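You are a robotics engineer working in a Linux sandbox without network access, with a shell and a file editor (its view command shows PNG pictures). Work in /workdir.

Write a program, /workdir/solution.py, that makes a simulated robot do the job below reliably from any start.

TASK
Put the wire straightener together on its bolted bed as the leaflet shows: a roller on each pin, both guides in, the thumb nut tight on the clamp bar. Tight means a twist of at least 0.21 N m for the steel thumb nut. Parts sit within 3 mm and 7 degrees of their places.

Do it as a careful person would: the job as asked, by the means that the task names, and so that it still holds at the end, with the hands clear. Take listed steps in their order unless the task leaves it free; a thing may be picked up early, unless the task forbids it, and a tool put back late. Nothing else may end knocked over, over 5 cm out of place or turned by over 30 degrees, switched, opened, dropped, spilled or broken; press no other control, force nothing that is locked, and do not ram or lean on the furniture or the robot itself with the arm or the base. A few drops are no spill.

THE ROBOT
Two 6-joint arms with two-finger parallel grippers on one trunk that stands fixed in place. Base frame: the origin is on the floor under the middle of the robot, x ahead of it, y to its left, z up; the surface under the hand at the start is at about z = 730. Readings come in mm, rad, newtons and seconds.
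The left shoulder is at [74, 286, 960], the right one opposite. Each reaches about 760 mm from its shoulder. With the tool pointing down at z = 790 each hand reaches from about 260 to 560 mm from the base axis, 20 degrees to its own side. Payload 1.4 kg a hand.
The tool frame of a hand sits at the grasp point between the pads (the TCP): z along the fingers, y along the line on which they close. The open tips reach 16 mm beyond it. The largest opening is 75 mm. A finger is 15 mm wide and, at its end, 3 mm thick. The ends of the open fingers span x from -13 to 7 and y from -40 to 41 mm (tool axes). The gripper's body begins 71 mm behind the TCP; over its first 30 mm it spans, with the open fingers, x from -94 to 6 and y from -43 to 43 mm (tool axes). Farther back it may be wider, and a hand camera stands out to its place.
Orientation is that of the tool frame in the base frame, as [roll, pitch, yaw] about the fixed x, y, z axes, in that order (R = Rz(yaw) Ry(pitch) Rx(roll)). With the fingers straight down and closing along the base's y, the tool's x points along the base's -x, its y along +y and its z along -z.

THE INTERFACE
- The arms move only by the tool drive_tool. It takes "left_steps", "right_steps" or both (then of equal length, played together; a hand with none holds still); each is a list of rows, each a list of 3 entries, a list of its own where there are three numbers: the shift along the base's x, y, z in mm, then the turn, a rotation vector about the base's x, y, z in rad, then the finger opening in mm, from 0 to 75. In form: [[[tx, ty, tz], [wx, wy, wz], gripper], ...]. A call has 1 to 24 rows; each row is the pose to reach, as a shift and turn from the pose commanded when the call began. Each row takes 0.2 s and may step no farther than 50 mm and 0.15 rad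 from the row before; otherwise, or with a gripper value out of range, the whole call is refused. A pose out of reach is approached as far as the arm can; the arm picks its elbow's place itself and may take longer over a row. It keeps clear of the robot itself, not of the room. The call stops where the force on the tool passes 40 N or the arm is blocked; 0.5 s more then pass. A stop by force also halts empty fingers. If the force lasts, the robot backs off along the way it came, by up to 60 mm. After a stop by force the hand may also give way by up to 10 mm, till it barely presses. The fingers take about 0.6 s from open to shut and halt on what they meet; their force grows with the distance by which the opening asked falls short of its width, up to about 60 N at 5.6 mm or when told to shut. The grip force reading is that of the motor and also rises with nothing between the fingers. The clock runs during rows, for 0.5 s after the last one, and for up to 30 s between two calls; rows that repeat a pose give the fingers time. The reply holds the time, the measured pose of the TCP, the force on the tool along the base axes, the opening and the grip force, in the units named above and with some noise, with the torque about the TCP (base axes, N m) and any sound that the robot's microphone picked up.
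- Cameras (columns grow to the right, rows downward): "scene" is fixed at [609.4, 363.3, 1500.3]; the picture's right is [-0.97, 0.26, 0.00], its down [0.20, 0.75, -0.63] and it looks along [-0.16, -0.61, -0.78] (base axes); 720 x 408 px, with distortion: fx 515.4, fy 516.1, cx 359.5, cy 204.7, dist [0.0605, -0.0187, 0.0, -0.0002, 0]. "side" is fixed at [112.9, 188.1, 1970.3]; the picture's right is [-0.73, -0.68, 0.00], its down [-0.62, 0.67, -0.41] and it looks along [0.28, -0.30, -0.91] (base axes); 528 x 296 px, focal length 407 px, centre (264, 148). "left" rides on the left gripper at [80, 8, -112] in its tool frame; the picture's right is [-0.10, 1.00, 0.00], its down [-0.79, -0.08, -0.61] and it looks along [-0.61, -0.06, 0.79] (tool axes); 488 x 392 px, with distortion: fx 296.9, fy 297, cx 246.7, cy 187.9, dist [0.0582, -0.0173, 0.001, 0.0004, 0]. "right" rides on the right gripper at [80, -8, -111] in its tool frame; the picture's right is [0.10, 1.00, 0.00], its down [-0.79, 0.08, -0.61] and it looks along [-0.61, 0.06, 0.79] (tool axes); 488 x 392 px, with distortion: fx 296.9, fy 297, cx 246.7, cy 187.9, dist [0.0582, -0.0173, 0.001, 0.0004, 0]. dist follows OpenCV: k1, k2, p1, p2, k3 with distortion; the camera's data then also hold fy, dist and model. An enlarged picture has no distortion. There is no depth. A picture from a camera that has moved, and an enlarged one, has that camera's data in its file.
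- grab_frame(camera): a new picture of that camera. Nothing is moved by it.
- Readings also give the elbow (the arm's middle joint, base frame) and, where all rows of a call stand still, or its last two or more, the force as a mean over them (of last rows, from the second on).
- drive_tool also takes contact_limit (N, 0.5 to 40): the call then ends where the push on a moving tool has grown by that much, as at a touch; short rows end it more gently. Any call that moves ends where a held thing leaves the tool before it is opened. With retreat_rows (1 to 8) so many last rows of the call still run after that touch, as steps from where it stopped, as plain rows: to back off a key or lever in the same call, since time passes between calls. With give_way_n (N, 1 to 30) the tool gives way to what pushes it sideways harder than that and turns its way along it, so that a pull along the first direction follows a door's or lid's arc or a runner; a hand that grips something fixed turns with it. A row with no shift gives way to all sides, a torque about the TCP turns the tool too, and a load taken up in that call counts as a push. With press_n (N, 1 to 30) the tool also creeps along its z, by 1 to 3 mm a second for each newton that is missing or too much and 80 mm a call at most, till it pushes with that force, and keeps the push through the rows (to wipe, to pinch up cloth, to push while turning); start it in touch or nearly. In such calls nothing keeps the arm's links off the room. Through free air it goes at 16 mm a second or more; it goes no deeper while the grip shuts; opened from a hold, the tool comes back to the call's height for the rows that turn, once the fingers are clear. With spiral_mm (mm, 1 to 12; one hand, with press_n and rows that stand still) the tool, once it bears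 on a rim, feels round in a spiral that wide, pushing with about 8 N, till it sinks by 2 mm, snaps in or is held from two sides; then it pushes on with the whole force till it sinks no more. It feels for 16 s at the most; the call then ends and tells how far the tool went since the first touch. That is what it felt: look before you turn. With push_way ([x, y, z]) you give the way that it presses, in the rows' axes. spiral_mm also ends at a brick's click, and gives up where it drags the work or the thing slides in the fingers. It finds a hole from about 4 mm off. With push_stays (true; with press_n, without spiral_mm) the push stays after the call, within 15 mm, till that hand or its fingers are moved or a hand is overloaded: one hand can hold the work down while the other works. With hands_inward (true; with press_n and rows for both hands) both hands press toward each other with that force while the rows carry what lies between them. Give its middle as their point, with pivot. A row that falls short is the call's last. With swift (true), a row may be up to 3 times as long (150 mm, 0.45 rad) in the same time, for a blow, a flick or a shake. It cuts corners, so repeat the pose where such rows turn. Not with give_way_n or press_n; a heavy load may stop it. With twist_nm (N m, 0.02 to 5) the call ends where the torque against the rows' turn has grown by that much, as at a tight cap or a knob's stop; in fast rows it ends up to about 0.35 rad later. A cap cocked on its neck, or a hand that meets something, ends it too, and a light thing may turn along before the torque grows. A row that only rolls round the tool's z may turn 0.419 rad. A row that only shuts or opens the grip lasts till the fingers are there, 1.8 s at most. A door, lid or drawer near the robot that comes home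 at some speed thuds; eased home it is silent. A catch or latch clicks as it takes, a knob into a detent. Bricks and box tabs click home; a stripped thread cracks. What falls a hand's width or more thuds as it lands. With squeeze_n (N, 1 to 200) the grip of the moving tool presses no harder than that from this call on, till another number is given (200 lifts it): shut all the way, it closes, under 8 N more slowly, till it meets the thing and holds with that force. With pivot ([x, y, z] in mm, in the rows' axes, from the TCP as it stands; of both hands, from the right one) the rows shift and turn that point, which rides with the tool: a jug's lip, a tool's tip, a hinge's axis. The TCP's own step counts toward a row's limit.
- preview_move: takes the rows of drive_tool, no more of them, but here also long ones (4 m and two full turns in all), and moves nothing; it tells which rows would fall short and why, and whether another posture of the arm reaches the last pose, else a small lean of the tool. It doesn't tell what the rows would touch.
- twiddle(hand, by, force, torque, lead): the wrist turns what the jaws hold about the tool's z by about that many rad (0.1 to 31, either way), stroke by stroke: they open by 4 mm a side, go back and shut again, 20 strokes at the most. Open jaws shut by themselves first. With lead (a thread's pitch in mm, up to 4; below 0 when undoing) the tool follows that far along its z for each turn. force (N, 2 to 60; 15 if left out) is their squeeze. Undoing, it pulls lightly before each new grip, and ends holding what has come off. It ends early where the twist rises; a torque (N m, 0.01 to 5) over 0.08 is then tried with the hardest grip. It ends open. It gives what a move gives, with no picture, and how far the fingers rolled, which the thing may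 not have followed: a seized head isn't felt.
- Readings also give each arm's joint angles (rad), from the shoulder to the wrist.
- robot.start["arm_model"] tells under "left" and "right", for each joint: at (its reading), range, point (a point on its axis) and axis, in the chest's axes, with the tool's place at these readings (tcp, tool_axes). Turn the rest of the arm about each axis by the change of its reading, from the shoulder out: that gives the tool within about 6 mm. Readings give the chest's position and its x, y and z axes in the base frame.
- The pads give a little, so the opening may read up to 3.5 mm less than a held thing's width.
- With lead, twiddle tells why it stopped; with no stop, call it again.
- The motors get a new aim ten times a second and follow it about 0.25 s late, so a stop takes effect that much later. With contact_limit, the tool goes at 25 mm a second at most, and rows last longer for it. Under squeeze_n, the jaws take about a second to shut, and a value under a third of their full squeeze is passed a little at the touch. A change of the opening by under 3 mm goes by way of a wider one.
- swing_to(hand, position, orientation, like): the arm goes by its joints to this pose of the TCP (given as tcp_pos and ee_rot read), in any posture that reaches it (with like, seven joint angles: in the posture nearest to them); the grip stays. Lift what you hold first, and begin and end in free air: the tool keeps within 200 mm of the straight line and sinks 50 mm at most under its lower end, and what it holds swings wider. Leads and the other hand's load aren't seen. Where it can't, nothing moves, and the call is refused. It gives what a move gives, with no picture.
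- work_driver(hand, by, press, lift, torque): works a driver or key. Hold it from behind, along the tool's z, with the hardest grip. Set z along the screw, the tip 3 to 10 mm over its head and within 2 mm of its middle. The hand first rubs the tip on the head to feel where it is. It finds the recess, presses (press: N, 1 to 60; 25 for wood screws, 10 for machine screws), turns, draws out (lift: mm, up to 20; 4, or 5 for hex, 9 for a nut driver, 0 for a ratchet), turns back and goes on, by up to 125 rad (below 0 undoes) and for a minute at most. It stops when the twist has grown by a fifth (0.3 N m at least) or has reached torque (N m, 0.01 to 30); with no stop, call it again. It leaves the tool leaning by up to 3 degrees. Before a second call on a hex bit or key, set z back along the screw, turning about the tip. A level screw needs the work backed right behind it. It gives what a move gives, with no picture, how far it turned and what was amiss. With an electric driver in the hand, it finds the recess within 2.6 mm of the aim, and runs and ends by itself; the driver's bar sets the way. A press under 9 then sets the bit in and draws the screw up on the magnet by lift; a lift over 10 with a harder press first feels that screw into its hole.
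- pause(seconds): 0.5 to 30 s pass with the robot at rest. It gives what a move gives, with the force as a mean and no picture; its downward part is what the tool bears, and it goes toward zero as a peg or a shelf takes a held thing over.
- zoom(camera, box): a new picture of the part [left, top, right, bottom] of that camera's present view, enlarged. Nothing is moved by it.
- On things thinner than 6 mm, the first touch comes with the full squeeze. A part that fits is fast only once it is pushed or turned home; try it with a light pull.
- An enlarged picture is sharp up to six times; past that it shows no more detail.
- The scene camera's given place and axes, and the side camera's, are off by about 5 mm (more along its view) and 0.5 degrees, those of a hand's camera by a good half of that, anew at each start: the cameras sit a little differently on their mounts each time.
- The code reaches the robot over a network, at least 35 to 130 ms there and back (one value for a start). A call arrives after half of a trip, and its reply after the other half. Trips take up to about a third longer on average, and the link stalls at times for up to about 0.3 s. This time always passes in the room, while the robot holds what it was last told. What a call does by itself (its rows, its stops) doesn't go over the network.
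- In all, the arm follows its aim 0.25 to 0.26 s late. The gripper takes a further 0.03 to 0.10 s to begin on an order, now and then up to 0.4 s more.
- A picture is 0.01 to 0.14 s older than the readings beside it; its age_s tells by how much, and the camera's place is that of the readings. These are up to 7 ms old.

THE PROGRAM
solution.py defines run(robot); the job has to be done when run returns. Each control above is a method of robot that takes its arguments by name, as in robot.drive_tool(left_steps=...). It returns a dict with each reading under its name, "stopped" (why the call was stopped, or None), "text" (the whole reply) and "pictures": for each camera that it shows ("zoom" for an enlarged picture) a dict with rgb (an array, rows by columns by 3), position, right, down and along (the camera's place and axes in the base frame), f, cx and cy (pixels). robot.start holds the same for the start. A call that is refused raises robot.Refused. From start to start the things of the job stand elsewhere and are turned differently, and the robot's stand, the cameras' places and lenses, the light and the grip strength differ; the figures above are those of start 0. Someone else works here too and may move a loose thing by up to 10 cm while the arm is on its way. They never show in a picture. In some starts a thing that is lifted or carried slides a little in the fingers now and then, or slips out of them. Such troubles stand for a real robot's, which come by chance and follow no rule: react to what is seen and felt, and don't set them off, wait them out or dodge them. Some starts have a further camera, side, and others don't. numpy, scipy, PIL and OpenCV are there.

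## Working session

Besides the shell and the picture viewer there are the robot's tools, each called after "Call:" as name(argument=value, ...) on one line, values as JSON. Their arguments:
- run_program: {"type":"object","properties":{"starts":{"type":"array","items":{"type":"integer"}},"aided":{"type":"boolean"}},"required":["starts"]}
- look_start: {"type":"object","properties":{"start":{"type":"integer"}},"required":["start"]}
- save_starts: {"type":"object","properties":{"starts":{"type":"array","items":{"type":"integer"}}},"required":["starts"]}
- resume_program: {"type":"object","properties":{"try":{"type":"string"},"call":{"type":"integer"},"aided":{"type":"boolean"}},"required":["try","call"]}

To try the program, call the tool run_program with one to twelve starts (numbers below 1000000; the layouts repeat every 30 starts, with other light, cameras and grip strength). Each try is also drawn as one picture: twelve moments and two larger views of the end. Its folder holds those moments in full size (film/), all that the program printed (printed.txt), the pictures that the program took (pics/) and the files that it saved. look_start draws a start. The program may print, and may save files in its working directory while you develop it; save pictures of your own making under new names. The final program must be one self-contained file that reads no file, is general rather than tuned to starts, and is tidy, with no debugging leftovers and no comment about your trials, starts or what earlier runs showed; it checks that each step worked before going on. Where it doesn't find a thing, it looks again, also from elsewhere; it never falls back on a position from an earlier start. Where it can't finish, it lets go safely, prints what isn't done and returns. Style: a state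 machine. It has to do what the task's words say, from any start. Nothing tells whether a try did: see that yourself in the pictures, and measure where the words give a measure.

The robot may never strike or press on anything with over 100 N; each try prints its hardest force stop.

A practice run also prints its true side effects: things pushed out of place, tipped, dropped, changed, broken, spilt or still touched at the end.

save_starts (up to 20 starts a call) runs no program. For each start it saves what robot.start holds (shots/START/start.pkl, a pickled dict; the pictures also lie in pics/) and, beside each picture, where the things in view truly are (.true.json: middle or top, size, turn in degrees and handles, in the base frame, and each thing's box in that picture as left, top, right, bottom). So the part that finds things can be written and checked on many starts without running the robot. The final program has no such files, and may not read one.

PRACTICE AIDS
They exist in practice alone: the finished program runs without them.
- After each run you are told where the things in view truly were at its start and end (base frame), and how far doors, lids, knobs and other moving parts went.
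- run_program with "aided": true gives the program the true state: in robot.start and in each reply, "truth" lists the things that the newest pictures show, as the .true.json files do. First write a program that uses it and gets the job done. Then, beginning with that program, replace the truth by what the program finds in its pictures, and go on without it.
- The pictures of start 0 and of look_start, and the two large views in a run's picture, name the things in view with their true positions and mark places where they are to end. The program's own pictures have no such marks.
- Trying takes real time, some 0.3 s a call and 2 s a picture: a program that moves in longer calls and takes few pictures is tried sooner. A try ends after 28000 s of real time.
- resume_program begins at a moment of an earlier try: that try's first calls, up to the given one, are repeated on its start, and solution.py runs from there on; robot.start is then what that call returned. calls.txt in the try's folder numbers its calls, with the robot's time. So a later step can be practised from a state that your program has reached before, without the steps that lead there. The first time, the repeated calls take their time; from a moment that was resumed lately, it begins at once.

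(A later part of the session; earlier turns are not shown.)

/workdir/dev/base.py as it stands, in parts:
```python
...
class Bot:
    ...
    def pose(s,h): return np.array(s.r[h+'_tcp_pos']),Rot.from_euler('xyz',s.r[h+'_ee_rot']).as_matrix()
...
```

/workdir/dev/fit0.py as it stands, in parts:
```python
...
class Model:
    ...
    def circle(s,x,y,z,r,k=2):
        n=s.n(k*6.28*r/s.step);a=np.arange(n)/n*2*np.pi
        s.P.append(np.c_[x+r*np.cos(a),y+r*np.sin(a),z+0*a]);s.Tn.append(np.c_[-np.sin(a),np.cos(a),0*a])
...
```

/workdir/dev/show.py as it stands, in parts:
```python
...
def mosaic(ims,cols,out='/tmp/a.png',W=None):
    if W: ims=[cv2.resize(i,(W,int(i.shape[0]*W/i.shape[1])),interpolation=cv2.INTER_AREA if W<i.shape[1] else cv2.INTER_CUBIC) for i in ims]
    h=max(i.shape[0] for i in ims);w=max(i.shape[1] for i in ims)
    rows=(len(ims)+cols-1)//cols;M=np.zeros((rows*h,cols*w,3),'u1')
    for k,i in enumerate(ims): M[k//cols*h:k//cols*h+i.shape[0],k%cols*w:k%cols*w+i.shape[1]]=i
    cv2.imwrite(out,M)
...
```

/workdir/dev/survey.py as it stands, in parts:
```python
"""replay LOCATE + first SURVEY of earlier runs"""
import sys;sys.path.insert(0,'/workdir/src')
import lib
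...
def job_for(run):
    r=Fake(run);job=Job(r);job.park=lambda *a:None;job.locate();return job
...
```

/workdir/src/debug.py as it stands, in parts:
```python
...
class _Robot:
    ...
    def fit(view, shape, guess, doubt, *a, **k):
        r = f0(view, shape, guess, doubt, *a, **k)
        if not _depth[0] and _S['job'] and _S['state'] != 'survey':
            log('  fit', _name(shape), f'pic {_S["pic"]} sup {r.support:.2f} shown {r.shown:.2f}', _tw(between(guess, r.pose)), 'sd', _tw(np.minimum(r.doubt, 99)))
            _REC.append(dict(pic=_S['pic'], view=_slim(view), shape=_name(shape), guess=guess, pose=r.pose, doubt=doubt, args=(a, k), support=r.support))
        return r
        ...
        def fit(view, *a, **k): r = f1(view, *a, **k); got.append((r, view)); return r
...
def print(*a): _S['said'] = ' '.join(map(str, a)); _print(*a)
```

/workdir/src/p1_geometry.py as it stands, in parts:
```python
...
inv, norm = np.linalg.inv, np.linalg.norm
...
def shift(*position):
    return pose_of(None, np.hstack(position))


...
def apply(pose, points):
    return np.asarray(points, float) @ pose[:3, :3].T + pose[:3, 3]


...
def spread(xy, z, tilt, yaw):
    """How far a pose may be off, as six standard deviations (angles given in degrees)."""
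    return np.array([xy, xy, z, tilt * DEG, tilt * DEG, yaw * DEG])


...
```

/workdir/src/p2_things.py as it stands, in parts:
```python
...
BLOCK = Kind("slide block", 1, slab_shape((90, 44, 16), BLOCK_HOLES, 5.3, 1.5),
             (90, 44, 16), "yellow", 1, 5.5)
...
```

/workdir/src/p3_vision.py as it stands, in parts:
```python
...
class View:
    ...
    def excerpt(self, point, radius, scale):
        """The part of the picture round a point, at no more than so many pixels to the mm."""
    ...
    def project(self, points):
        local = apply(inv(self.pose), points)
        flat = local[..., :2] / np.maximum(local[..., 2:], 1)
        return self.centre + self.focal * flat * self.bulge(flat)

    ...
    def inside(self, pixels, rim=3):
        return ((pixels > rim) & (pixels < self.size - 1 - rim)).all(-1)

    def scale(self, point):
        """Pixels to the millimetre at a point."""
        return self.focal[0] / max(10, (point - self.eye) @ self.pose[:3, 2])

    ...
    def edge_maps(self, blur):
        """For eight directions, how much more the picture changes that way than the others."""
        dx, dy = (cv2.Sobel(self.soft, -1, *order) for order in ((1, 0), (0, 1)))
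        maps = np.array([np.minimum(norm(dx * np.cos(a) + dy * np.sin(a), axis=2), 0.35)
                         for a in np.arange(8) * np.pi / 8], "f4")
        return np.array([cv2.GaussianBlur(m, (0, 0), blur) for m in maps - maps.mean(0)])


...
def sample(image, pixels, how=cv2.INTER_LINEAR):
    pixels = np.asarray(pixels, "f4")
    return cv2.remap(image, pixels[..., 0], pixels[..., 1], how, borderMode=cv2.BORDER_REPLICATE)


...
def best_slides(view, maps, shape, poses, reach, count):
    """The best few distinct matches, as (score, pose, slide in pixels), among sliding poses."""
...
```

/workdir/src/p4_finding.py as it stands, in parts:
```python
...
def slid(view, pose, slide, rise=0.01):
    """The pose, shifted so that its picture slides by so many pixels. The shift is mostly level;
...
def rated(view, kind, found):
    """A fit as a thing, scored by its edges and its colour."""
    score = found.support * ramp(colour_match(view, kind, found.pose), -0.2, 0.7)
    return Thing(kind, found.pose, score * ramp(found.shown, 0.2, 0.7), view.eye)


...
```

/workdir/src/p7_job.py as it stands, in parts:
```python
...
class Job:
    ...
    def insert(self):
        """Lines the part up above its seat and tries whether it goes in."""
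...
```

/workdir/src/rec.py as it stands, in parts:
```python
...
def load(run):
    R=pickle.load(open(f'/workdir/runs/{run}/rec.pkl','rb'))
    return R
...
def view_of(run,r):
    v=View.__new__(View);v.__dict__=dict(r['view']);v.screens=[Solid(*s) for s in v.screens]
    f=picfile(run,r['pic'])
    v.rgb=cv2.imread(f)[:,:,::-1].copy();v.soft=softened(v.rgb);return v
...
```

```bash
cd /workdir; for s in 19 8 13 15; do echo "== $s"; grep -n "SETBACK\|STOPPED\|TEXT" runs/031_start$s/log.txt | cut -c1-220; done; echo; n=$(grep -n SETBACK runs/031_start19/log.txt | head -1 | cut -d: -f1); sed -n "$((n-9)),$((n+125))p" runs/031_start19/log.txt | grep -v "BOTH\|glide\|CHOOSE cpu" | cut -c1-190
```

```text
== 19
132: 114  187.0   SETBACK Setback in GRASP: the thumb nut is not where it was truth [-297.1 -232.3    7. ] yaw 109 tilt 0
197: 169  276.1   SETBACK Setback in CHECK: the thumb nut is not in its place truth [40.  12.9 52. ] yaw -44 tilt 90
== 8
161: 130  213.3   SETBACK Setback in INSERT: the thumb nut's place is out of this hand's reach truth [34.1 -8.8 70. ] yaw -125 tilt 0
615: 517  857.1   SETBACK Setback in CARRY: the roller slipped out truth [-239.1 -119.3    7. ] yaw -175 tilt 0
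== 13
56:  48   89.0   SETBACK Setback in INSERT: the slide block's place is out of this hand's reach truth [ 1.7  0.8 41. ] yaw -90 tilt 2
77:  63  124.9   SETBACK Setback in GRASP: the slide block is not where it was truth [-190.1  180.9    8. ] yaw 45 tilt 0
== 15
71:  60  119.1   SETBACK Setback in GRASP: the slide block is not where it was truth [-158.6   55.4    8. ] yaw -150 tilt 0

 110  179.7   PLAN thumb nut right cost 6.8 width 29 pick (-277.1 -244.6 21.5 yaw 180 lean 20.0) place (38.9 -5.4 71.6 yaw 100 lean 20.0) seat
 110  179.7 APPROACH cpu 24
 111  184.8   travel r (-265.2 -244.6 86.5 yaw 180 lean 20.0) miss [-1.4 -0.4 0.1 | -0.2 -0.0 0.2] F [ 2.2 -0.2 -0.6] gap 37.0
 112  184.8   locate thumb nut pic 113 score 0.65 [-5.3 0.3 -6.0 | 0.0 -0.0 0.2] (-287.8 -244.3 1.5 yaw 0 lean 0.1)
 112  184.8    truth [-297.1 -232.3    7. ] yaw 109 tilt 0
 112  184.8 GRASP cpu 24
 114  187.0   locate thumb nut pic 115 score 0.10 [1.5 1.9 -1.4 | -0.0 0.0 -0.0] (-286.4 -242.5 0.1 yaw 0 lean 0.1)
 114  187.0   SETBACK Setback in GRASP: the thumb nut is not where it was truth [-297.1 -232.3    7. ] yaw 109 tilt 0
 114  187.0 RECOVER cpu 24
 115  188.2   fingers 37.063063041010736 -> 37.0 0.1 N, hand moved [0.1 0.0 -0.1 | -0.0 -0.0 -0.0]
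 117  191.1 SURVEY cpu 24
 118  193.9   travel r (-224.4 -268.9 265.0 yaw 180 lean 0.0) miss [-0.9 0.9 -2.1 | 0.2 0.2 0.1] F [ 0.4  1.1 -0.7] gap 74.9
 119  197.7   travel l (-219.4 331.1 265.0 yaw 180 lean 0.0) miss [1.2 1.0 0.7 | -0.2 -0.4 -0.4] F [2.1 0.  0.7] gap 74.9
 127  197.7   leads nut -282,-245,7 0.70; nut~ -172,-317,15 0.33; nut~ -11,-55,40 0.33; missing thumb nut
 127  197.7   things rac -106,-169,13 0.72; ree -131,314,10 0.73; ree -31,314,10 0.72; pin -182,-160,33 0.72; pin -144,-165,33 0.71; pin -107,-170,33 0.70; pin -31,-180,33 0.69; pin -69,-174
 127  197.7 CONFIRM cpu 38
 128  215.3   travel l (-318.0 505.1 265.0 yaw -120 lean 0.0) miss [1.6 -0.8 -0.4 | -0.1 0.5 -0.0] F [-0.8 -1.4 -1.7] gap 74.9
 129  218.2   travel r (-258.6 -245.8 101.4 yaw 154 lean 25.0) miss [-1.1 -0.8 0.3 | -0.1 -0.1 -0.2] F [0.  0.1 1.9] gap 74.9
 131  221.9   travel r (-256.5 -243.6 101.4 yaw -151 lean 25.0) miss [1.4 1.3 -0.3 | 0.0 -0.1 -0.0] F [-1.2 -1.4  1. ] gap 74.9
 132  221.9   CONFIRMED nut -289,-244,4 0.57;truth [-297.1 -232.3    7. ] yaw 109 tilt 0
 132  221.9   PLAN thumb nut right cost 7.8 width 29 pick (-284.0 -247.4 18.3 yaw 150 lean 25.0) place (33.3 4.1 71.4 yaw -41 lean 25.0) seat
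 132  221.9 APPROACH cpu 39
 133  227.5   travel r (-270.2 -255.3 86.4 yaw 150 lean 25.0) miss [0.0 -1.2 0.3 | -0.3 0.0 0.1] F [ 0.4 -0.2 -0.3] gap 36.9
 134  227.5   locate thumb nut pic 135 score 0.58 [0.1 0.4 -3.3 | -0.0 0.0 0.0] (-289.3 -243.9 1.1 yaw 1 lean 0.0)
 134  227.5    truth [-297.1 -232.3    7. ] yaw 109 tilt 0
 134  227.5 GRASP cpu 40
 136  229.8   locate thumb nut pic 137 score 0.49 [0.3 0.4 2.0 | 0.0 0.0 -0.0] (-289.0 -243.5 3.1 yaw 1 lean 0.0)
 140  235.2   fingers 0 -> 28.3 59.8 N, hand moved [-0.8 -0.3 0.1 | 0.1 -0.2 0.0]
 141  237.0 CARRY cpu 40
 143  246.7   travel r (33.4 2.2 92.9 yaw -26 lean 26.1) miss [-1.9 0.9 0.6 | 0.2 0.7 0.2] F [-2.3 -3.3 -0.4] gap 28.3
 144  246.7   camera pic 145 wide False sup 0.75 shown 0.60 [-0.8 -1.9 0.2 | -0.0 -0.8 -0.3] sd [1.2 0.9 0.4 | 0.2 0.3 0.1]
 144  246.7 INSERT cpu 40
 145  246.7   HOLD nut pic 146 sups 0.59/10 0.64/11 0.63/11 0.61/12 change [-2.4 0.7 0.8 | -0.6 -2.9 -2.9] now (33.6 0.8 76.8 yaw -173 lean 3.2) truth [23.9 10.1 83. ] yaw -66 tilt 1
 146  248.3   PLAN thumb nut right cost 3.4 width 29 pick (-285.6 -245.7 20.1 yaw 146 lean 29.1) place (35.1 2.8 74.5 yaw -44 lean 29.0) seat
 146  248.3 CARRY cpu 40
 147  250.0   travel r (34.5 2.0 94.5 yaw -29 lean 29.0) miss [-0.6 0.1 0.1 | 0.2 0.2 0.1] F [1.3 0.6 0.3] gap 28.3
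 148  250.0   camera pic 149 wide False sup 0.72 shown 0.57 [0.3 -1.5 -0.0 | 0.0 -0.4 -0.1] sd [1.2 0.9 0.4 | 0.2 0.3 0.1]
 148  250.0 INSERT cpu 40
 149  250.0   HOLD nut pic 150 sups 0.51/12 0.52/12 0.62/14 0.61/13 change [-0.2 -0.1 0.1 | 0.3 -1.2 1.5] now (37.7 0.6 77.5 yaw -176 lean 2.0) truth [26.9 10.  84. ] yaw -69 tilt 4
 151  251.7   camera pic 152 wide False sup 0.66 shown 0.56 [-0.4 0.3 -0.3 | -0.1 -0.2 -0.0] sd [1.1 0.9 0.4 | 0.2 0.3 0.1]
 155  257.0   camera pic 156 wide False sup 0.69 shown 0.54 [-0.1 0.7 0.5 | -0.1 -0.1 0.1] sd [0.9 0.7 0.3 | 0.2 0.3 0.1]
 155  257.0   DEPTH nut try 0 aim [0. 0.] seen 6.2 [-0.2  1.1] kin 6.7 truth [26.9 10.  60. ] yaw -68 tilt 5
 155  257.0 THREAD cpu 41
 157  260.4   NUT 0..-20 z 51.0 Mz 0.05 [1.3 0.8 2.3 | -0.0 -0.4 0.2] gap 28.3 truth [29. 11. 60.] yaw -88 tilt 5
 157  260.4 RELEASE cpu 41
 158  261.4   fingers 35.3 -> 35.2 0.1 N, hand moved [-0.5 -0.6 -0.5 | -0.1 -0.0 -0.3]
 160  263.9 CHECK cpu 41
 161  263.9   camera pic 162 wide False sup 0.56 shown 0.68 [-0.3 -0.0 -1.3 | -0.2 -0.0 -0.1] sd [1.1 0.9 0.4 | 0.2 0.3 0.1]
 164  271.9   travel r (-20.9 -0.0 117.4 yaw -180 lean 25.0) miss [-0.0 -2.3 -1.2 | -0.3 -0.5 -0.1] F [ 2.3  2.9 -1.2] gap 75.0
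 165  271.9   camera pic 166 wide False sup 0.76 shown 0.52 [-0.7 -0.5 -1.0 | -0.2 -0.1 0.2] sd [0.4 0.7 0.4 | 0.1 0.1 0.1]
 166  271.9   SEAT nut pic 167 sup 0.17 shown 0.94 [0.0 -0.4 -0.2 | 0.0 -0.0 -0.0] ev -11 False truth [40.  12.9 52. ] yaw -44 tilt 90
 167  276.1   travel r (8.6 -51.0 117.4 yaw -120 lean 25.0) miss [-0.7 -1.7 0.8 | 0.1 0.1 -0.2] F [-4.2 -1.5  0.5] gap 75.0
 168  276.1   camera pic 169 wide False sup 0.73 shown 0.53 [-0.6 0.7 1.1 | 0.1 -0.1 0.0] sd [0.7 0.4 0.7 | 0.1 0.2 0.1]
 169  276.1   SEAT nut pic 170 sup 0.18 shown 1.00 [0.5 -1.2 4.9 | 0.0 -0.0 0.0] ev -9 False truth [40.  12.9 52. ] yaw -44 tilt 90
 169  276.1   SETBACK Setback in CHECK: the thumb nut is not in its place truth [40.  12.9 52. ] yaw -44 tilt 90
 169  276.1 RECOVER cpu 42
 170  277.5   fingers 75.0 -> 75.0 0.1 N, hand moved [-0.2 -0.1 -0.6 | -0.1 0.1 0.1]
 172  279.7 SURVEY cpu 42
 173  283.7   travel r (-224.4 -268.9 265.0 yaw 180 lean 0.0) miss [-0.8 0.0 0.8 | 0.0 -0.0 0.4] F [1.8 0.4 1.1] gap 75.0
 174  287.6   travel l (-219.4 331.1 265.0 yaw 180 lean 0.0) miss [1.9 -1.2 0.7 | -0.1 -0.6 -0.4] F [-1.7  0.4 -0.4] gap 74.9
 182  287.6   leads nut~ 52,4,53 0.74; nut~ -15,-55,39 0.35; missing thumb nut
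 182  287.6   things rac -107,-169,13 0.72; ree -131,314,10 0.73; ree -31,314,10 0.72; pin -182,-160,33 0.72; pin -144,-165,33 0.71; pin -107,-170,33 0.70; pin -31,-180,33 0.69; pin -69,-174
 182  287.6 CONFIRM cpu 58
 183  308.4   travel l (-318.0 505.1 265.0 yaw -120 lean 0.0) miss [-2.1 -1.2 0.1 | -0.2 0.4 0.7] F [ 1.1 -0.4 -0.1] gap 74.9
 184  312.6   travel r (-11.6 10.0 158.6 yaw 175 lean 17.0) miss [0.0 2.5 0.7 | 0.5 0.0 -0.2] F [-3.9 -3.2 -0.5] gap 75.0
 186  317.0   travel r (24.6 -53.6 158.6 yaw -115 lean 17.0) miss [0.7 -0.6 -0.7 | -0.2 -0.1 -0.3] F [3.9 2.3 0.4] gap 75.0
 187  317.0   CONFIRMED nut~ 52,4,53 0.74;truth [40.  12.9 52. ] yaw -44 tilt 90
 187  317.0   PLAN thumb nut right cost 23.0 width 29 pick (50.6 1.8 66.5 yaw -135 lean 25.0) place (-140.2 116.5 28.2 yaw -140 lean 26.8) STOPOVER
 187  317.0 APPROACH cpu 72
 188  333.5   travel r (43.7 -5.1 87.4 yaw -135 lean 25.0) miss [-2.3 -1.4 -2.9 | -0.3 0.6 0.3] F [ 2.   0.4 -0.5] gap 37.2
 189  333.5   locate thumb nut pic 190 score 0.63 [-0.5 0.0 0.1 | -0.0 -0.0 -178.8] (51.9 3.7 53.2 yaw 136 lean 90.0)
 189  333.5    truth [40.  12.9 52. ] yaw -44 tilt 90
 189  333.5 GRASP cpu 73
 191  335.4   locate thumb nut pic 192 score 0.65 [-0.7 0.7 -0.9 | -0.0 0.0 -0.1] (51.2 4.4 52.3 yaw 136 lean 89.9)
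 195  341.5   fingers 0 -> 27.9 59.9 N, hand moved [-0.0 -0.3 0.1 | -0.1 -0.1 0.0]
 196  342.7 CARRY cpu 73
 197  345.7   travel r (-141.9 114.8 97.7 yaw -140 lean 26.3) miss [-1.0 -0.5 -2.0 | -0.6 0.3 0.0] F [ 2.7  3.1 -1.5] gap 27.9
 197  345.7 SET_DOWN cpu 73
 198  345.7   HOLD nut pic 199 sups 0.64/28 0.64/28 0.65/29 0.44/3 change [-0.2 0.0 -0.2 | 0.0 0.3 0.6] now (-140.6 119.6 83.3 yaw 134 lean 89.1) truth [-152.1  128.5   79. ] yaw -45 tilt 91
 201  351.2   fingers 41.049336802470656 -> 41.0 0.0 N, hand moved [1.0 1.4 -2.2 | 0.4 -0.2 -0.3]
 203  354.4   PLAN thumb nut left cost 9.3 width 29 pick (-131.3 128.7 26.1 yaw -135 lean 40.0) place (-146.4 9.1 19.8 yaw 125 lean 50.0) STOPOVER
 203  354.4 APPROACH cpu 100
 205  386.9   travel r (-237.0 -337.2 265.0 yaw 160 lean 0.0) miss [-1.7 -0.3 -1.3 | 0.2 -0.2 0.2] F [1.3 1.1 0.1] gap 75.0
 206  391.9   travel l (-113.8 146.2 90.8 yaw -135 lean 40.0) miss [1.3 1.9 -0.7 | -0.3 -0.6 -0.0] F [-2.  -0.1  1.6] gap 36.7
 207  391.9   locate thumb nut pic 208 score 0.71 [4.0 -6.5 -1.0 | -0.0 -0.0 -179.2] (-136.0 113.5 14.0 yaw 136 lean 90.0)
 207  391.9    truth [-144.1  122.5   14. ] yaw -44 tilt 90
 207  391.9 GRASP cpu 100
```

```bash
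cd /workdir; for s in 13 15; do n=$(grep -n "SETBACK.*not where" runs/031_start$s/log.txt | head -1 | cut -d: -f1); sed -n "$((n-8)),$((n+22))p" runs/031_start$s/log.txt | grep -v "BOTH\|glide\|CHOOSE cpu" | cut -c1-170; done; grep -h "DEPTH nut" runs/0[23]*/log.txt | cut -c1-140 | tail -32; python3 src/rec.py 031_start19 113,115,137,146,150,192 1 3
```

```text
  58  112.7   PLAN slide block left cost 9.1 width 44 pick (-204.8 175.2 26.1 yaw -135 lean 50.0) place (2.9 6.8 44.1 yaw 90 lean 50.0) seat
  58  112.7 APPROACH cpu 19
  60  122.1   travel l (-254.2 125.1 85.6 yaw -135 lean 50.0) miss [-0.5 0.7 -1.2 | 0.5 -0.2 -0.2] F [-0.6  2.8  0. ] gap 52.2
  61  122.1   locate slide block pic 62 score 0.68 [-1.1 0.9 2.8 | 0.2 -0.0 -0.7] (-201.1 180.9 10.8 yaw 44 lean 0.2)
  61  122.1    truth [-190.1  180.9    8. ] yaw 45 tilt 0
  61  122.1 GRASP cpu 19
  63  124.9   locate slide block pic 64 score 0.35 [-6.8 -8.1 -2.7 | 0.0 -0.0 0.2] (-207.9 172.8 8.2 yaw 45 lean 0.2)
  63  124.9   SETBACK Setback in GRASP: the slide block is not where it was truth [-190.1  180.9    8. ] yaw 45 tilt 0
  63  124.9 RECOVER cpu 19
  64  126.0   fingers 52.0 -> 52.2 0.1 N, hand moved [-0.4 0.5 0.5 | -0.1 -0.1 -0.0]
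  66  128.6 SURVEY cpu 19
  67  132.8   travel l (-303.1 318.9 265.0 yaw 180 lean 0.0) miss [-0.7 0.2 -0.5 | 0.2 -0.4 0.2] F [ 0.3  0.  -0.4] gap 74.8
  68  134.8   travel r (-303.4 -281.1 265.0 yaw 180 lean 0.0) miss [-0.2 0.1 0.8 | -0.0 -0.0 -0.0] F [-1.5 -1.4 -1.7] gap 75.0
  74  134.8   leads missing
  74  134.8   things rac -55,-170,12 0.72; ree -131,314,9 0.68; pin -131,-167,33 0.70; pin -93,-169,33 0.70; pin -55,-170,33 0.69; pin 20,-174,33 0.67; pin -18,-172,33 0.
  74  134.8   PLAN slide block left cost 13.9 width 44 pick (-207.4 170.4 26.2 yaw 44 lean 35.0) place (2.8 15.7 44.1 yaw -90 lean 35.0) seat
  74  134.8 APPROACH cpu 22
  75  139.9   travel r (-310.3 -332.8 265.0 yaw 165 lean 0.0) miss [2.1 0.9 -0.9 | 0.0 -0.3 0.1] F [-1.8  0.6 -1.1] gap 75.0
  77  147.5   travel l (-222.2 155.8 85.6 yaw 44 lean 35.0) miss [1.4 -0.6 -2.3 | -0.0 0.4 -0.0] F [0.3 1.4 0.6] gap 51.9
  78  147.5   locate slide block pic 79 score 0.71 [-4.9 -2.8 -0.4 | -0.0 0.0 -0.2] (-201.1 178.5 7.7 yaw 44 lean 0.1)
  78  147.5    truth [-190.1  180.9    8. ] yaw 45 tilt 0
  78  147.5 GRASP cpu 22
  80  149.5   locate slide block pic 81 score 0.67 [0.4 0.4 -0.9 | -0.0 0.0 0.1] (-200.7 178.9 6.8 yaw 44 lean 0.1)
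  54  105.0 APPROACH cpu 24
  56  111.5   travel l (-400.9 486.8 265.0 yaw -120 lean 0.0) miss [-2.0 -0.5 0.3 | 0.2 0.3 0.1] F [2.1 1.3 0.5] gap 75.0
  57  116.4   travel r (-226.5 21.2 85.6 yaw -150 lean 50.0) miss [-1.8 -0.3 -2.5 | -0.3 0.2 -0.0] F [-0.1 -1.7  1.6] gap 52.1
  58  116.4   locate slide block pic 59 score 0.70 [-2.7 0.9 2.9 | -0.0 0.1 -0.6] (-172.7 60.9 10.9 yaw -151 lean 0.1)
  58  116.4    truth [-158.6   55.4    8. ] yaw -150 tilt 0
  58  116.4 GRASP cpu 24
  60  119.1   locate slide block pic 61 score 0.40 [-11.5 -5.3 0.0 | 0.0 -0.0 -0.1] (-184.2 55.5 11.0 yaw -151 lean 0.1)
  60  119.1   SETBACK Setback in GRASP: the slide block is not where it was truth [-158.6   55.4    8. ] yaw -150 tilt 0
  60  119.1 RECOVER cpu 24
  61  120.3   fingers 52.00000000000003 -> 52.1 0.0 N, hand moved [0.3 0.3 -0.0 | 0.0 -0.0 0.0]
  63  123.0 SURVEY cpu 24
  64  127.6   travel r (-294.9 -285.6 265.0 yaw -180 lean 0.0) miss [-2.4 -0.2 1.3 | -0.2 0.3 -0.1] F [1.1 0.6 0.1] gap 75.4
  65  130.4   travel l (-319.0 398.7 265.0 yaw -155 lean 0.0) miss [3.8 -0.7 -2.3 | -0.1 -0.3 -0.4] F [-1.5 -0.7 -1.3] gap 75.0
  73  130.4   leads pin -140,-176,33 0.68; pin -104,-189,33 0.67; pin~ -138,-164,47 0.51; pin~ -102,-177,47 0.51; missing pin
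  73  130.4   things rac -68,-201,13 0.76; ree -129,315,10 0.75; ree -28,317,10 0.75; pin 3,-227,33 0.68; pin -68,-201,33 0.68; pin -33,-214,33 0.67; bar -233,-160,6 0.79
  73  130.4 CONFIRM cpu 44
  74  154.1   travel l (-400.9 486.8 265.0 yaw -120 lean 0.0) miss [-3.3 -1.7 1.1 | -0.1 0.4 0.5] F [ 0.7 -0.3 -0.2] gap 75.0
  75  157.3   travel r (-174.5 -165.1 101.5 yaw 162 lean 5.0) miss [2.6 -1.1 1.3 | 0.2 -0.1 0.2] F [-1.4 -0.3  0.1] gap 75.4
  77  161.7   travel r (-162.1 -204.5 101.5 yaw -128 lean 5.0) miss [-3.2 -0.1 -2.4 | -0.1 0.4 -0.2] F [ 1.  -0.1  1.3] gap 75.4
  78  161.7   CONFIRMED pin -142,-179,34 0.62;truth [-125.7 -179.3   33. ] yaw -110 tilt 0
 115  176.3   DEPTH nut try 0 aim [0. 0.] seen 6.5 [-0.  -0.4] kin 6.8 truth [45.9 -2.  53. ] yaw 143 tilt 0
 225  323.8   DEPTH nut try 0 aim [0. 0.] seen 6.8 [0. 0.] kin 6.5 truth [35.2  0.5 53. ] yaw -154 tilt 0
 130  204.1   DEPTH nut try 0 aim [0. 0.] seen 6.6 [ 0.1 -0.2] kin 7.3 truth [45.9 -2.  53. ] yaw 144 tilt 0
 228  388.0   DEPTH nut try 0 aim [0. 0.] seen 0.0 [0.9 2.4] kin 1.1 truth [37.8 12.1 60. ] yaw 36 tilt 1
 236  396.0   DEPTH nut try 1 aim [-0.4 -1. ] seen 3.2 [ 0.1 -0.7] kin 5.5 truth [37.8  9.1 56. ] yaw 35 tilt 1
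 109  168.7   DEPTH nut try 0 aim [0. 0.] seen 6.2 [-0.4  0.2] kin 5.8 truth [37.9 -6.4 53. ] yaw 164 tilt 0
 140  237.3   DEPTH nut try 0 aim [0. 0.] seen -0.4 [3.7 1.7] kin 0.7 truth [29.8  2.1 60. ] yaw -123 tilt 1
 148  245.8   DEPTH nut try 1 aim [-1.  -0.9] seen 4.8 [ 0.1 -0.5] kin 6.1 truth [25.8  0.1 55. ] yaw -123 tilt 0
 133  223.0   DEPTH nut try 0 aim [0. 0.] seen -0.4 [-0.5  2.6] kin 1.1 truth [32.5  4.2 59. ] yaw 24 tilt 1
 141  232.4   DEPTH nut try 1 aim [ 0.2 -1. ] seen 5.9 [-0.2 -0.2] kin 6.1 truth [33.3  2.  53. ] yaw 24 tilt 0
 105  165.8   DEPTH nut try 0 aim [0. 0.] seen 5.3 [ 0.9 -0.1] kin 5.0 truth [37.9 -6.4 54. ] yaw -175 tilt 0
 284  408.6   DEPTH nut try 0 aim [0. 0.] seen 6.5 [-0.4 -0.6] kin 6.3 truth [25.8  0.1 53. ] yaw -140 tilt 0
 124  207.8   DEPTH nut try 0 aim [0. 0.] seen -0.7 [-0.4  2.9] kin 0.9 truth [33.2  4.8 60. ] yaw 45 tilt 1
 132  216.5   DEPTH nut try 1 aim [ 0.2 -1. ] seen 5.9 [-0.2 -0.2] kin 6.7 truth [33.2  2.  53. ] yaw 46 tilt 0
 173  274.0   DEPTH nut try 0 aim [0. 0.] seen -0.1 [-2.1 -1.8] kin 1.4 truth [44.1 -6.6 60. ] yaw -174 tilt 0
 181  283.4   DEPTH nut try 1 aim [1.  0.9] seen 0.1 [-0.4  1.7] kin 2.2 truth [46.1 -3.6 59. ] yaw -174 tilt 0
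 189  292.5   DEPTH nut try 2 aim [ 1.2 -0.2] seen 5.5 [-0.5  0.6] kin 6.8 truth [46.1 -4.6 54. ] yaw -174 tilt 0
 126  188.8   DEPTH nut try 0 aim [0. 0.] seen 5.0 [-0.3 -0.4] kin 5.7 truth [30. -2. 55.] yaw -176 tilt 1
 159  255.2   DEPTH nut try 0 aim [0. 0.] seen -0.3 [ 2.9 -1.2] kin 2.6 truth [41.8 10.3 60. ] yaw 82 tilt 1
 167  263.5   DEPTH nut try 1 aim [-1.   0.6] seen 5.0 [-0.3  0. ] kin 5.0 truth [37.8 11.3 54. ] yaw 82 tilt 0
 161  261.3   DEPTH nut try 0 aim [0. 0.] seen -0.3 [ 2.4 -1.9] kin 2.4 truth [47.7 -3.3 60. ] yaw -76 tilt 1
 169  270.4   DEPTH nut try 1 aim [-1.  1.] seen 6.2 [-0.7 -0.2] kin 6.3 truth [44.7 -1.3 53. ] yaw -76 tilt 0
 167  294.7   DEPTH nut try 0 aim [0. 0.] seen 6.8 [0.  0.1] kin 6.5 truth [50.9 -2.9 53. ] yaw 142 tilt 0
 150  233.1   DEPTH nut try 0 aim [0. 0.] seen -0.0 [2.3 2.4] kin 1.7 truth [45.6 13.3 60. ] yaw -104 tilt 1
 158  241.4   DEPTH nut try 1 aim [-1. -1.] seen -0.1 [2.4 0.1] kin 2.3 truth [46.6 10.3 60. ] yaw -105 tilt 1
 166  250.3   DEPTH nut try 2 aim [-2.  -1.1] seen 6.6 [-0.2 -0.3] kin 7.7 truth [43.6 10.2 53. ] yaw -105 tilt 0
 155  257.0   DEPTH nut try 0 aim [0. 0.] seen 6.2 [-0.2  1.1] kin 6.7 truth [26.9 10.  60. ] yaw -68 tilt 5
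 240  440.7   DEPTH nut try 0 aim [0. 0.] seen 6.0 [-0.3 -0. ] kin 5.8 truth [25.9  9.1 53. ] yaw -70 tilt 0
 126  210.1   DEPTH nut try 0 aim [0. 0.] seen 0.2 [ 4.  -0.2] kin 0.5 truth [44.2 -4.9 60. ] yaw -125 tilt 1
 155  251.2   DEPTH nut try 0 aim [0. 0.] seen 0.6 [1.5 1.1] kin 2.6 truth [42.2 -4.9 59. ] yaw -136 tilt 0
 163  259.6   DEPTH nut try 1 aim [-1.  -0.6] seen 0.6 [-1.7 -0.8] kin 1.0 truth [38.2 -5.9 60. ] yaw -136 tilt 1
 171  268.2   DEPTH nut try 2 aim [-0.  -0.2] seen 6.3 [0.2 0.8] kin 7.8 truth [40.2 -4.9 54. ] yaw -136 tilt 1
```

View /tmp/a.png

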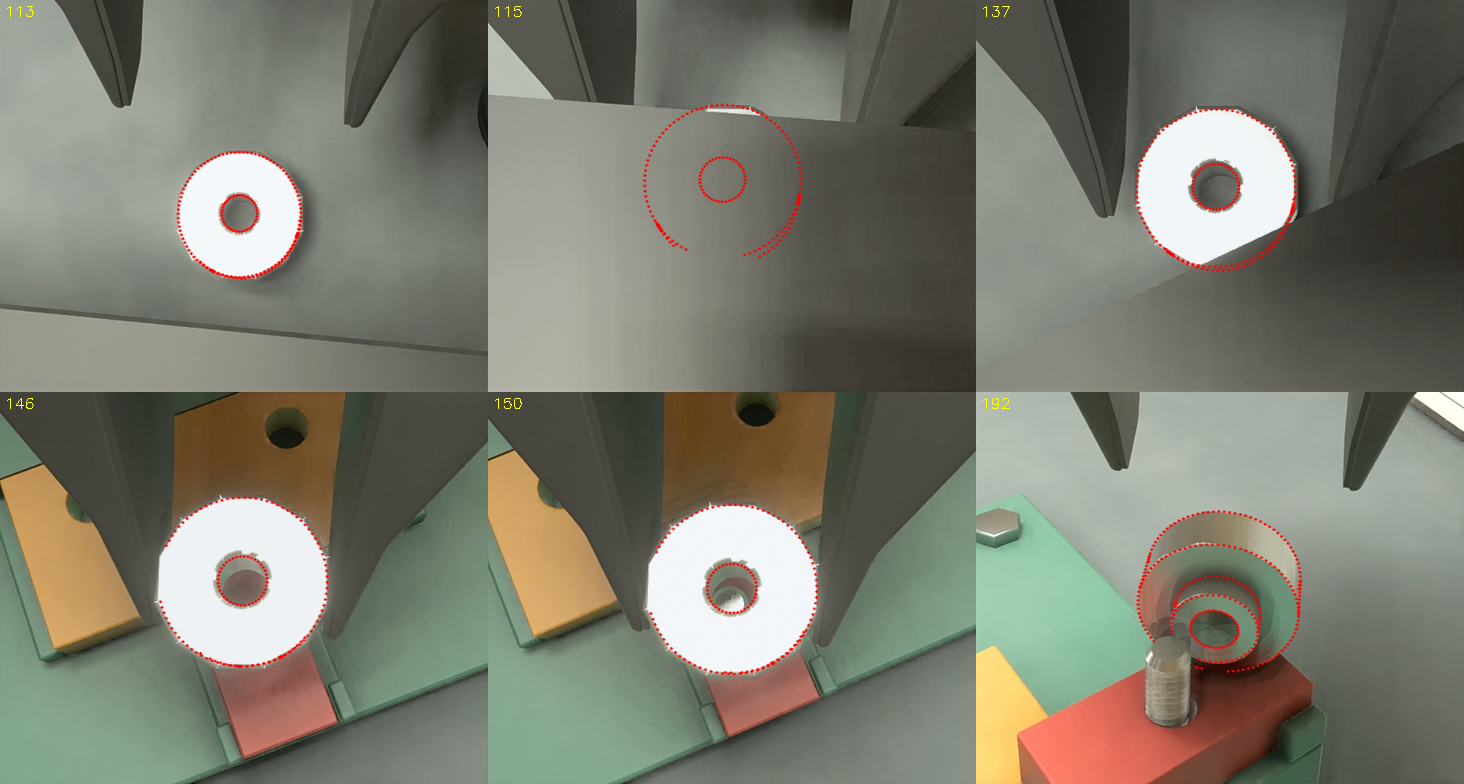

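```bash
cd /workdir; python3 src/rec.py 031_start13 62,64,81 1 3; cp /tmp/a.png /tmp/b1.png; python3 src/rec.py 031_start15 59,61 1 3; python3 -c "
import cv2,numpy as np
a,b=cv2.imread('/tmp/b1.png'),cv2.imread('/tmp/a.png');cv2.imwrite('/tmp/a.png',np.vstack([a,b]))"
for r in runs/028_* runs/029_* runs/030_* runs/031_*; do echo -n "$r "; grep ERRORS $r/log.txt | head -2 | sed 's/.*\] \[/[/' | tr '\n' ' '; grep "SEAT nut.*True" $r/log.txt | head -1 | sed 's/.*truth//' | python3 -c "
import sys,re
l=sys.stdin.read();m=re.findall(r'-?[\d.]+',l)
print('true off', round(38-float(m[0]),1), round(-float(m[1]),1)) if m else print()"; done
```

```text
runs/028_start3 [3.6 8.  0.1] [10.6  4.5 -0. ] true off 0.1 6.4
runs/028_start6 [ 7.7 -2.9  0.2] [12.7 -1.5  0.2] true off 12.2 -0.1
runs/028_start9 [ 2.3  3.5 -0.1] [-2.8  0.9 -0.2] true off 4.8 -2.0
runs/029_start36 [ 1.1 -4.4  0.1] [-2.8 -5.   0.1] 
runs/029_start7 [  7.2 -10.4  -0. ] [-21.8 -12.    0. ] 
runs/030_start10 [-4.5 11.5  0.3] [-15.    3.4  -0. ] true off -8.1 4.6
runs/030_start14 [13.4  2.9  0.2] [9.9 1.5 0.2] true off 8.0 2.0
runs/030_start18 [18.3 -6.  -0.3] [ 0.6 -5.3  0.2] true off 0.2 -11.3
runs/030_start19 [-6.8 -9.6 -0. ] [ 19.2 -13.4  -0.2] 
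runs/031_start13 [5.  2.2 0.1] [-26.1   1.9   0.4] true off -6.7 1.3
runs/031_start15 [-13.3   5.1   0.4] [-16.    6.9  -0. ] true off -12.9 2.9
runs/031_start16 [ 3.2 -3.4  0. ] [-27.5  -2.4   0.1] true off -5.6 -10.2
runs/031_start19 [-7.  -9.8 -0. ] [ 19.1 -13.7  -0.2] true off 12.1 -9.1
runs/031_start8 [10.1  8.9 -0. ] [13.3  3.7 -0.3] true off -2.2 4.9
```

View /tmp/a.png

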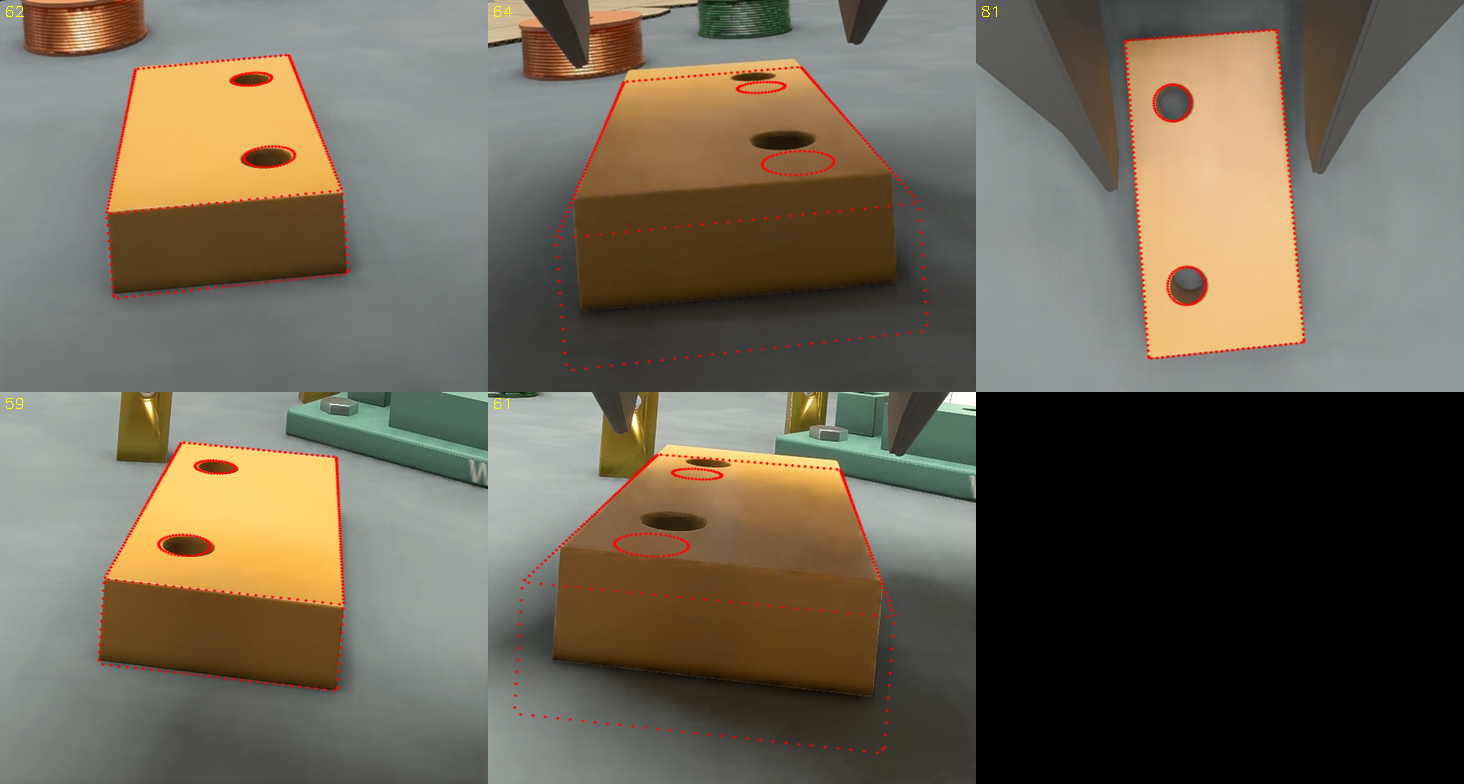

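```bash
cd /workdir; cat > dev/graze.py <<'EOF'
import sys;sys.path.insert(0,'/workdir/src')
from rec import *
for run,pic in (('031_start13',64),('031_start15',61)):
    r=[r for r in load(run) if r['pic']==pic][0];view=view_of(run,r);kind=BLOCK;poses=[r['guess']];radius=5;doubt=spread(4,2,.1,8)
    centre, extent = poses[0][:3, 3], norm(kind.size) / 2
    coarse = view.excerpt(centre, extent + radius, min(1.5, 32 / extent))
    reach = int(radius * coarse.scale(centre)) + 2
    blur = max(2, 1.5 * view.scale(centre) / coarse.scale(centre));print('blur',blur,'reach',reach,view.scale(centre),coarse.scale(centre))
    widths = (*np.geomspace(blur, 1.4, 3), 1, 0.7)
    matches = best_slides(coarse, coarse.edge_maps(1.2), kind.shape, poses, reach, 6)
    starts = [slid(coarse, pose, slide, doubt[2] / radius) for _, pose, slide in matches]+poses
    for s,m in zip(starts,matches+[(0,0,0)]):
        f=fit(view, kind.shape, shift(Z * (centre[2] - s[2, 3])) @ s, doubt, widths, s)
        print(m[0],m[2],s[:3,3]-centre,'->',f.pose[:3,3]-centre,round(f.support,2),round(rated(view,kind,f).score,2))
EOF
python3 dev/graze.py
cat > dev/stand.py <<'EOF'
import sys;sys.path.insert(0,'/workdir/dev')
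from survey import *
TO={'028_start3':(0.1,6.4),'028_start6':(12.2,-.1),'028_start9':(4.8,-2),'030_start10':(-8.1,4.6),'030_start14':(8,2),'030_start18':(.2,-11.3),'031_start19':(12.1,-9.1),'031_start13':(-6.7,1.3),'031_start15':(-12.9,2.9),'031_start16':(-5.6,-10.2),'031_start8':(-2.2,4.9)}
ims=[]
for run,off in TO.items():
    job=job_for(run);v=job.scene;base=job.room.base
    xs=np.arange(130,200,.5);ys=np.arange(-420,150,5.)
    P=apply(base,np.stack([*np.meshgrid(xs,ys,indexing='ij'),np.full((len(xs),len(ys)),860.)],-1));px=v.project(P);ins=v.inside(px).all(0)
    prof=sample(v.soft,px)[:,ins];d=np.minimum(norm(prof[4:]-prof[:-4],axis=2),.1);m=d.mean(1)
    pk=[(float(xs[i+2]),round(float(m[i]),3)) for i in np.argsort(-m*(m==maximum_filter(m,7)))[:3]]
    print(run,off,ins.sum(),pk,'true x',pk[0][0]-off[0])
    if len(ims)<4:
        im=v.rgb[:,:,::-1].copy()
        for p in px[60]:cv2.circle(im,tuple(p.round().astype(int)),1,(0,0,255),-1)
        ims.append(im)
mosaic(ims,2)
EOF
python3 dev/stand.py
```

```text
blur 11.920900524967463 reach 5 5.013579317952992 0.630855778150201
0.04153071 [ 0 -5] [-7.54 -6.38 -4.61] -> [-6.76 -8.12 -2.66] 0.35 0.35
0 0 [0. 0. 0.] -> [ 1.89  0.41 -2.59] 0.7 0.7
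blur 12.098910704510153 reach 5 5.088445151509033 0.630855778150201
0.042212587 [ 0 -4] [-6.42 -4.51 -3.81] -> [-11.5   -5.34   0.05] 0.4 0.4
0 0 [0. 0. 0.] -> [0.23 1.19 0.04] 0.7 0.7
028_start3 (0.1, 6.4) 114 [(165.0, 0.049), (182.5, 0.015), (156.0, 0.013)] true x 164.9
028_start6 (12.2, -0.1) 114 [(177.0, 0.042), (137.5, 0.014), (186.5, 0.014)] true x 164.8
028_start9 (4.8, -2) 114 [(167.5, 0.059), (180.0, 0.054), (131.0, 0.013)] true x 162.7
030_start10 (-8.1, 4.6) 114 [(158.0, 0.073), (173.0, 0.005), (182.0, 0.004)] true x 166.1
030_start14 (8, 2) 114 [(171.0, 0.064), (184.5, 0.007), (196.5, 0.006)] true x 163.0
030_start18 (0.2, -11.3) 114 [(166.5, 0.045), (134.0, 0.017), (198.0, 0.017)] true x 166.3
031_start19 (12.1, -9.1) 114 [(178.0, 0.06), (154.0, 0.015), (141.5, 0.014)] true x 165.9
031_start13 (-6.7, 1.3) 114 [(159.0, 0.048), (137.5, 0.017), (132.0, 0.015)] true x 165.7
031_start15 (-12.9, 2.9) 114 [(149.5, 0.03), (152.5, 0.03), (180.0, 0.024)] true x 162.4
031_start16 (-5.6, -10.2) 114 [(160.5, 0.044), (145.0, 0.013), (150.5, 0.013)] true x 166.1
031_start8 (-2.2, 4.9) 114 [(163.5, 0.056), (175.0, 0.018), (194.5, 0.015)] true x 165.7
```

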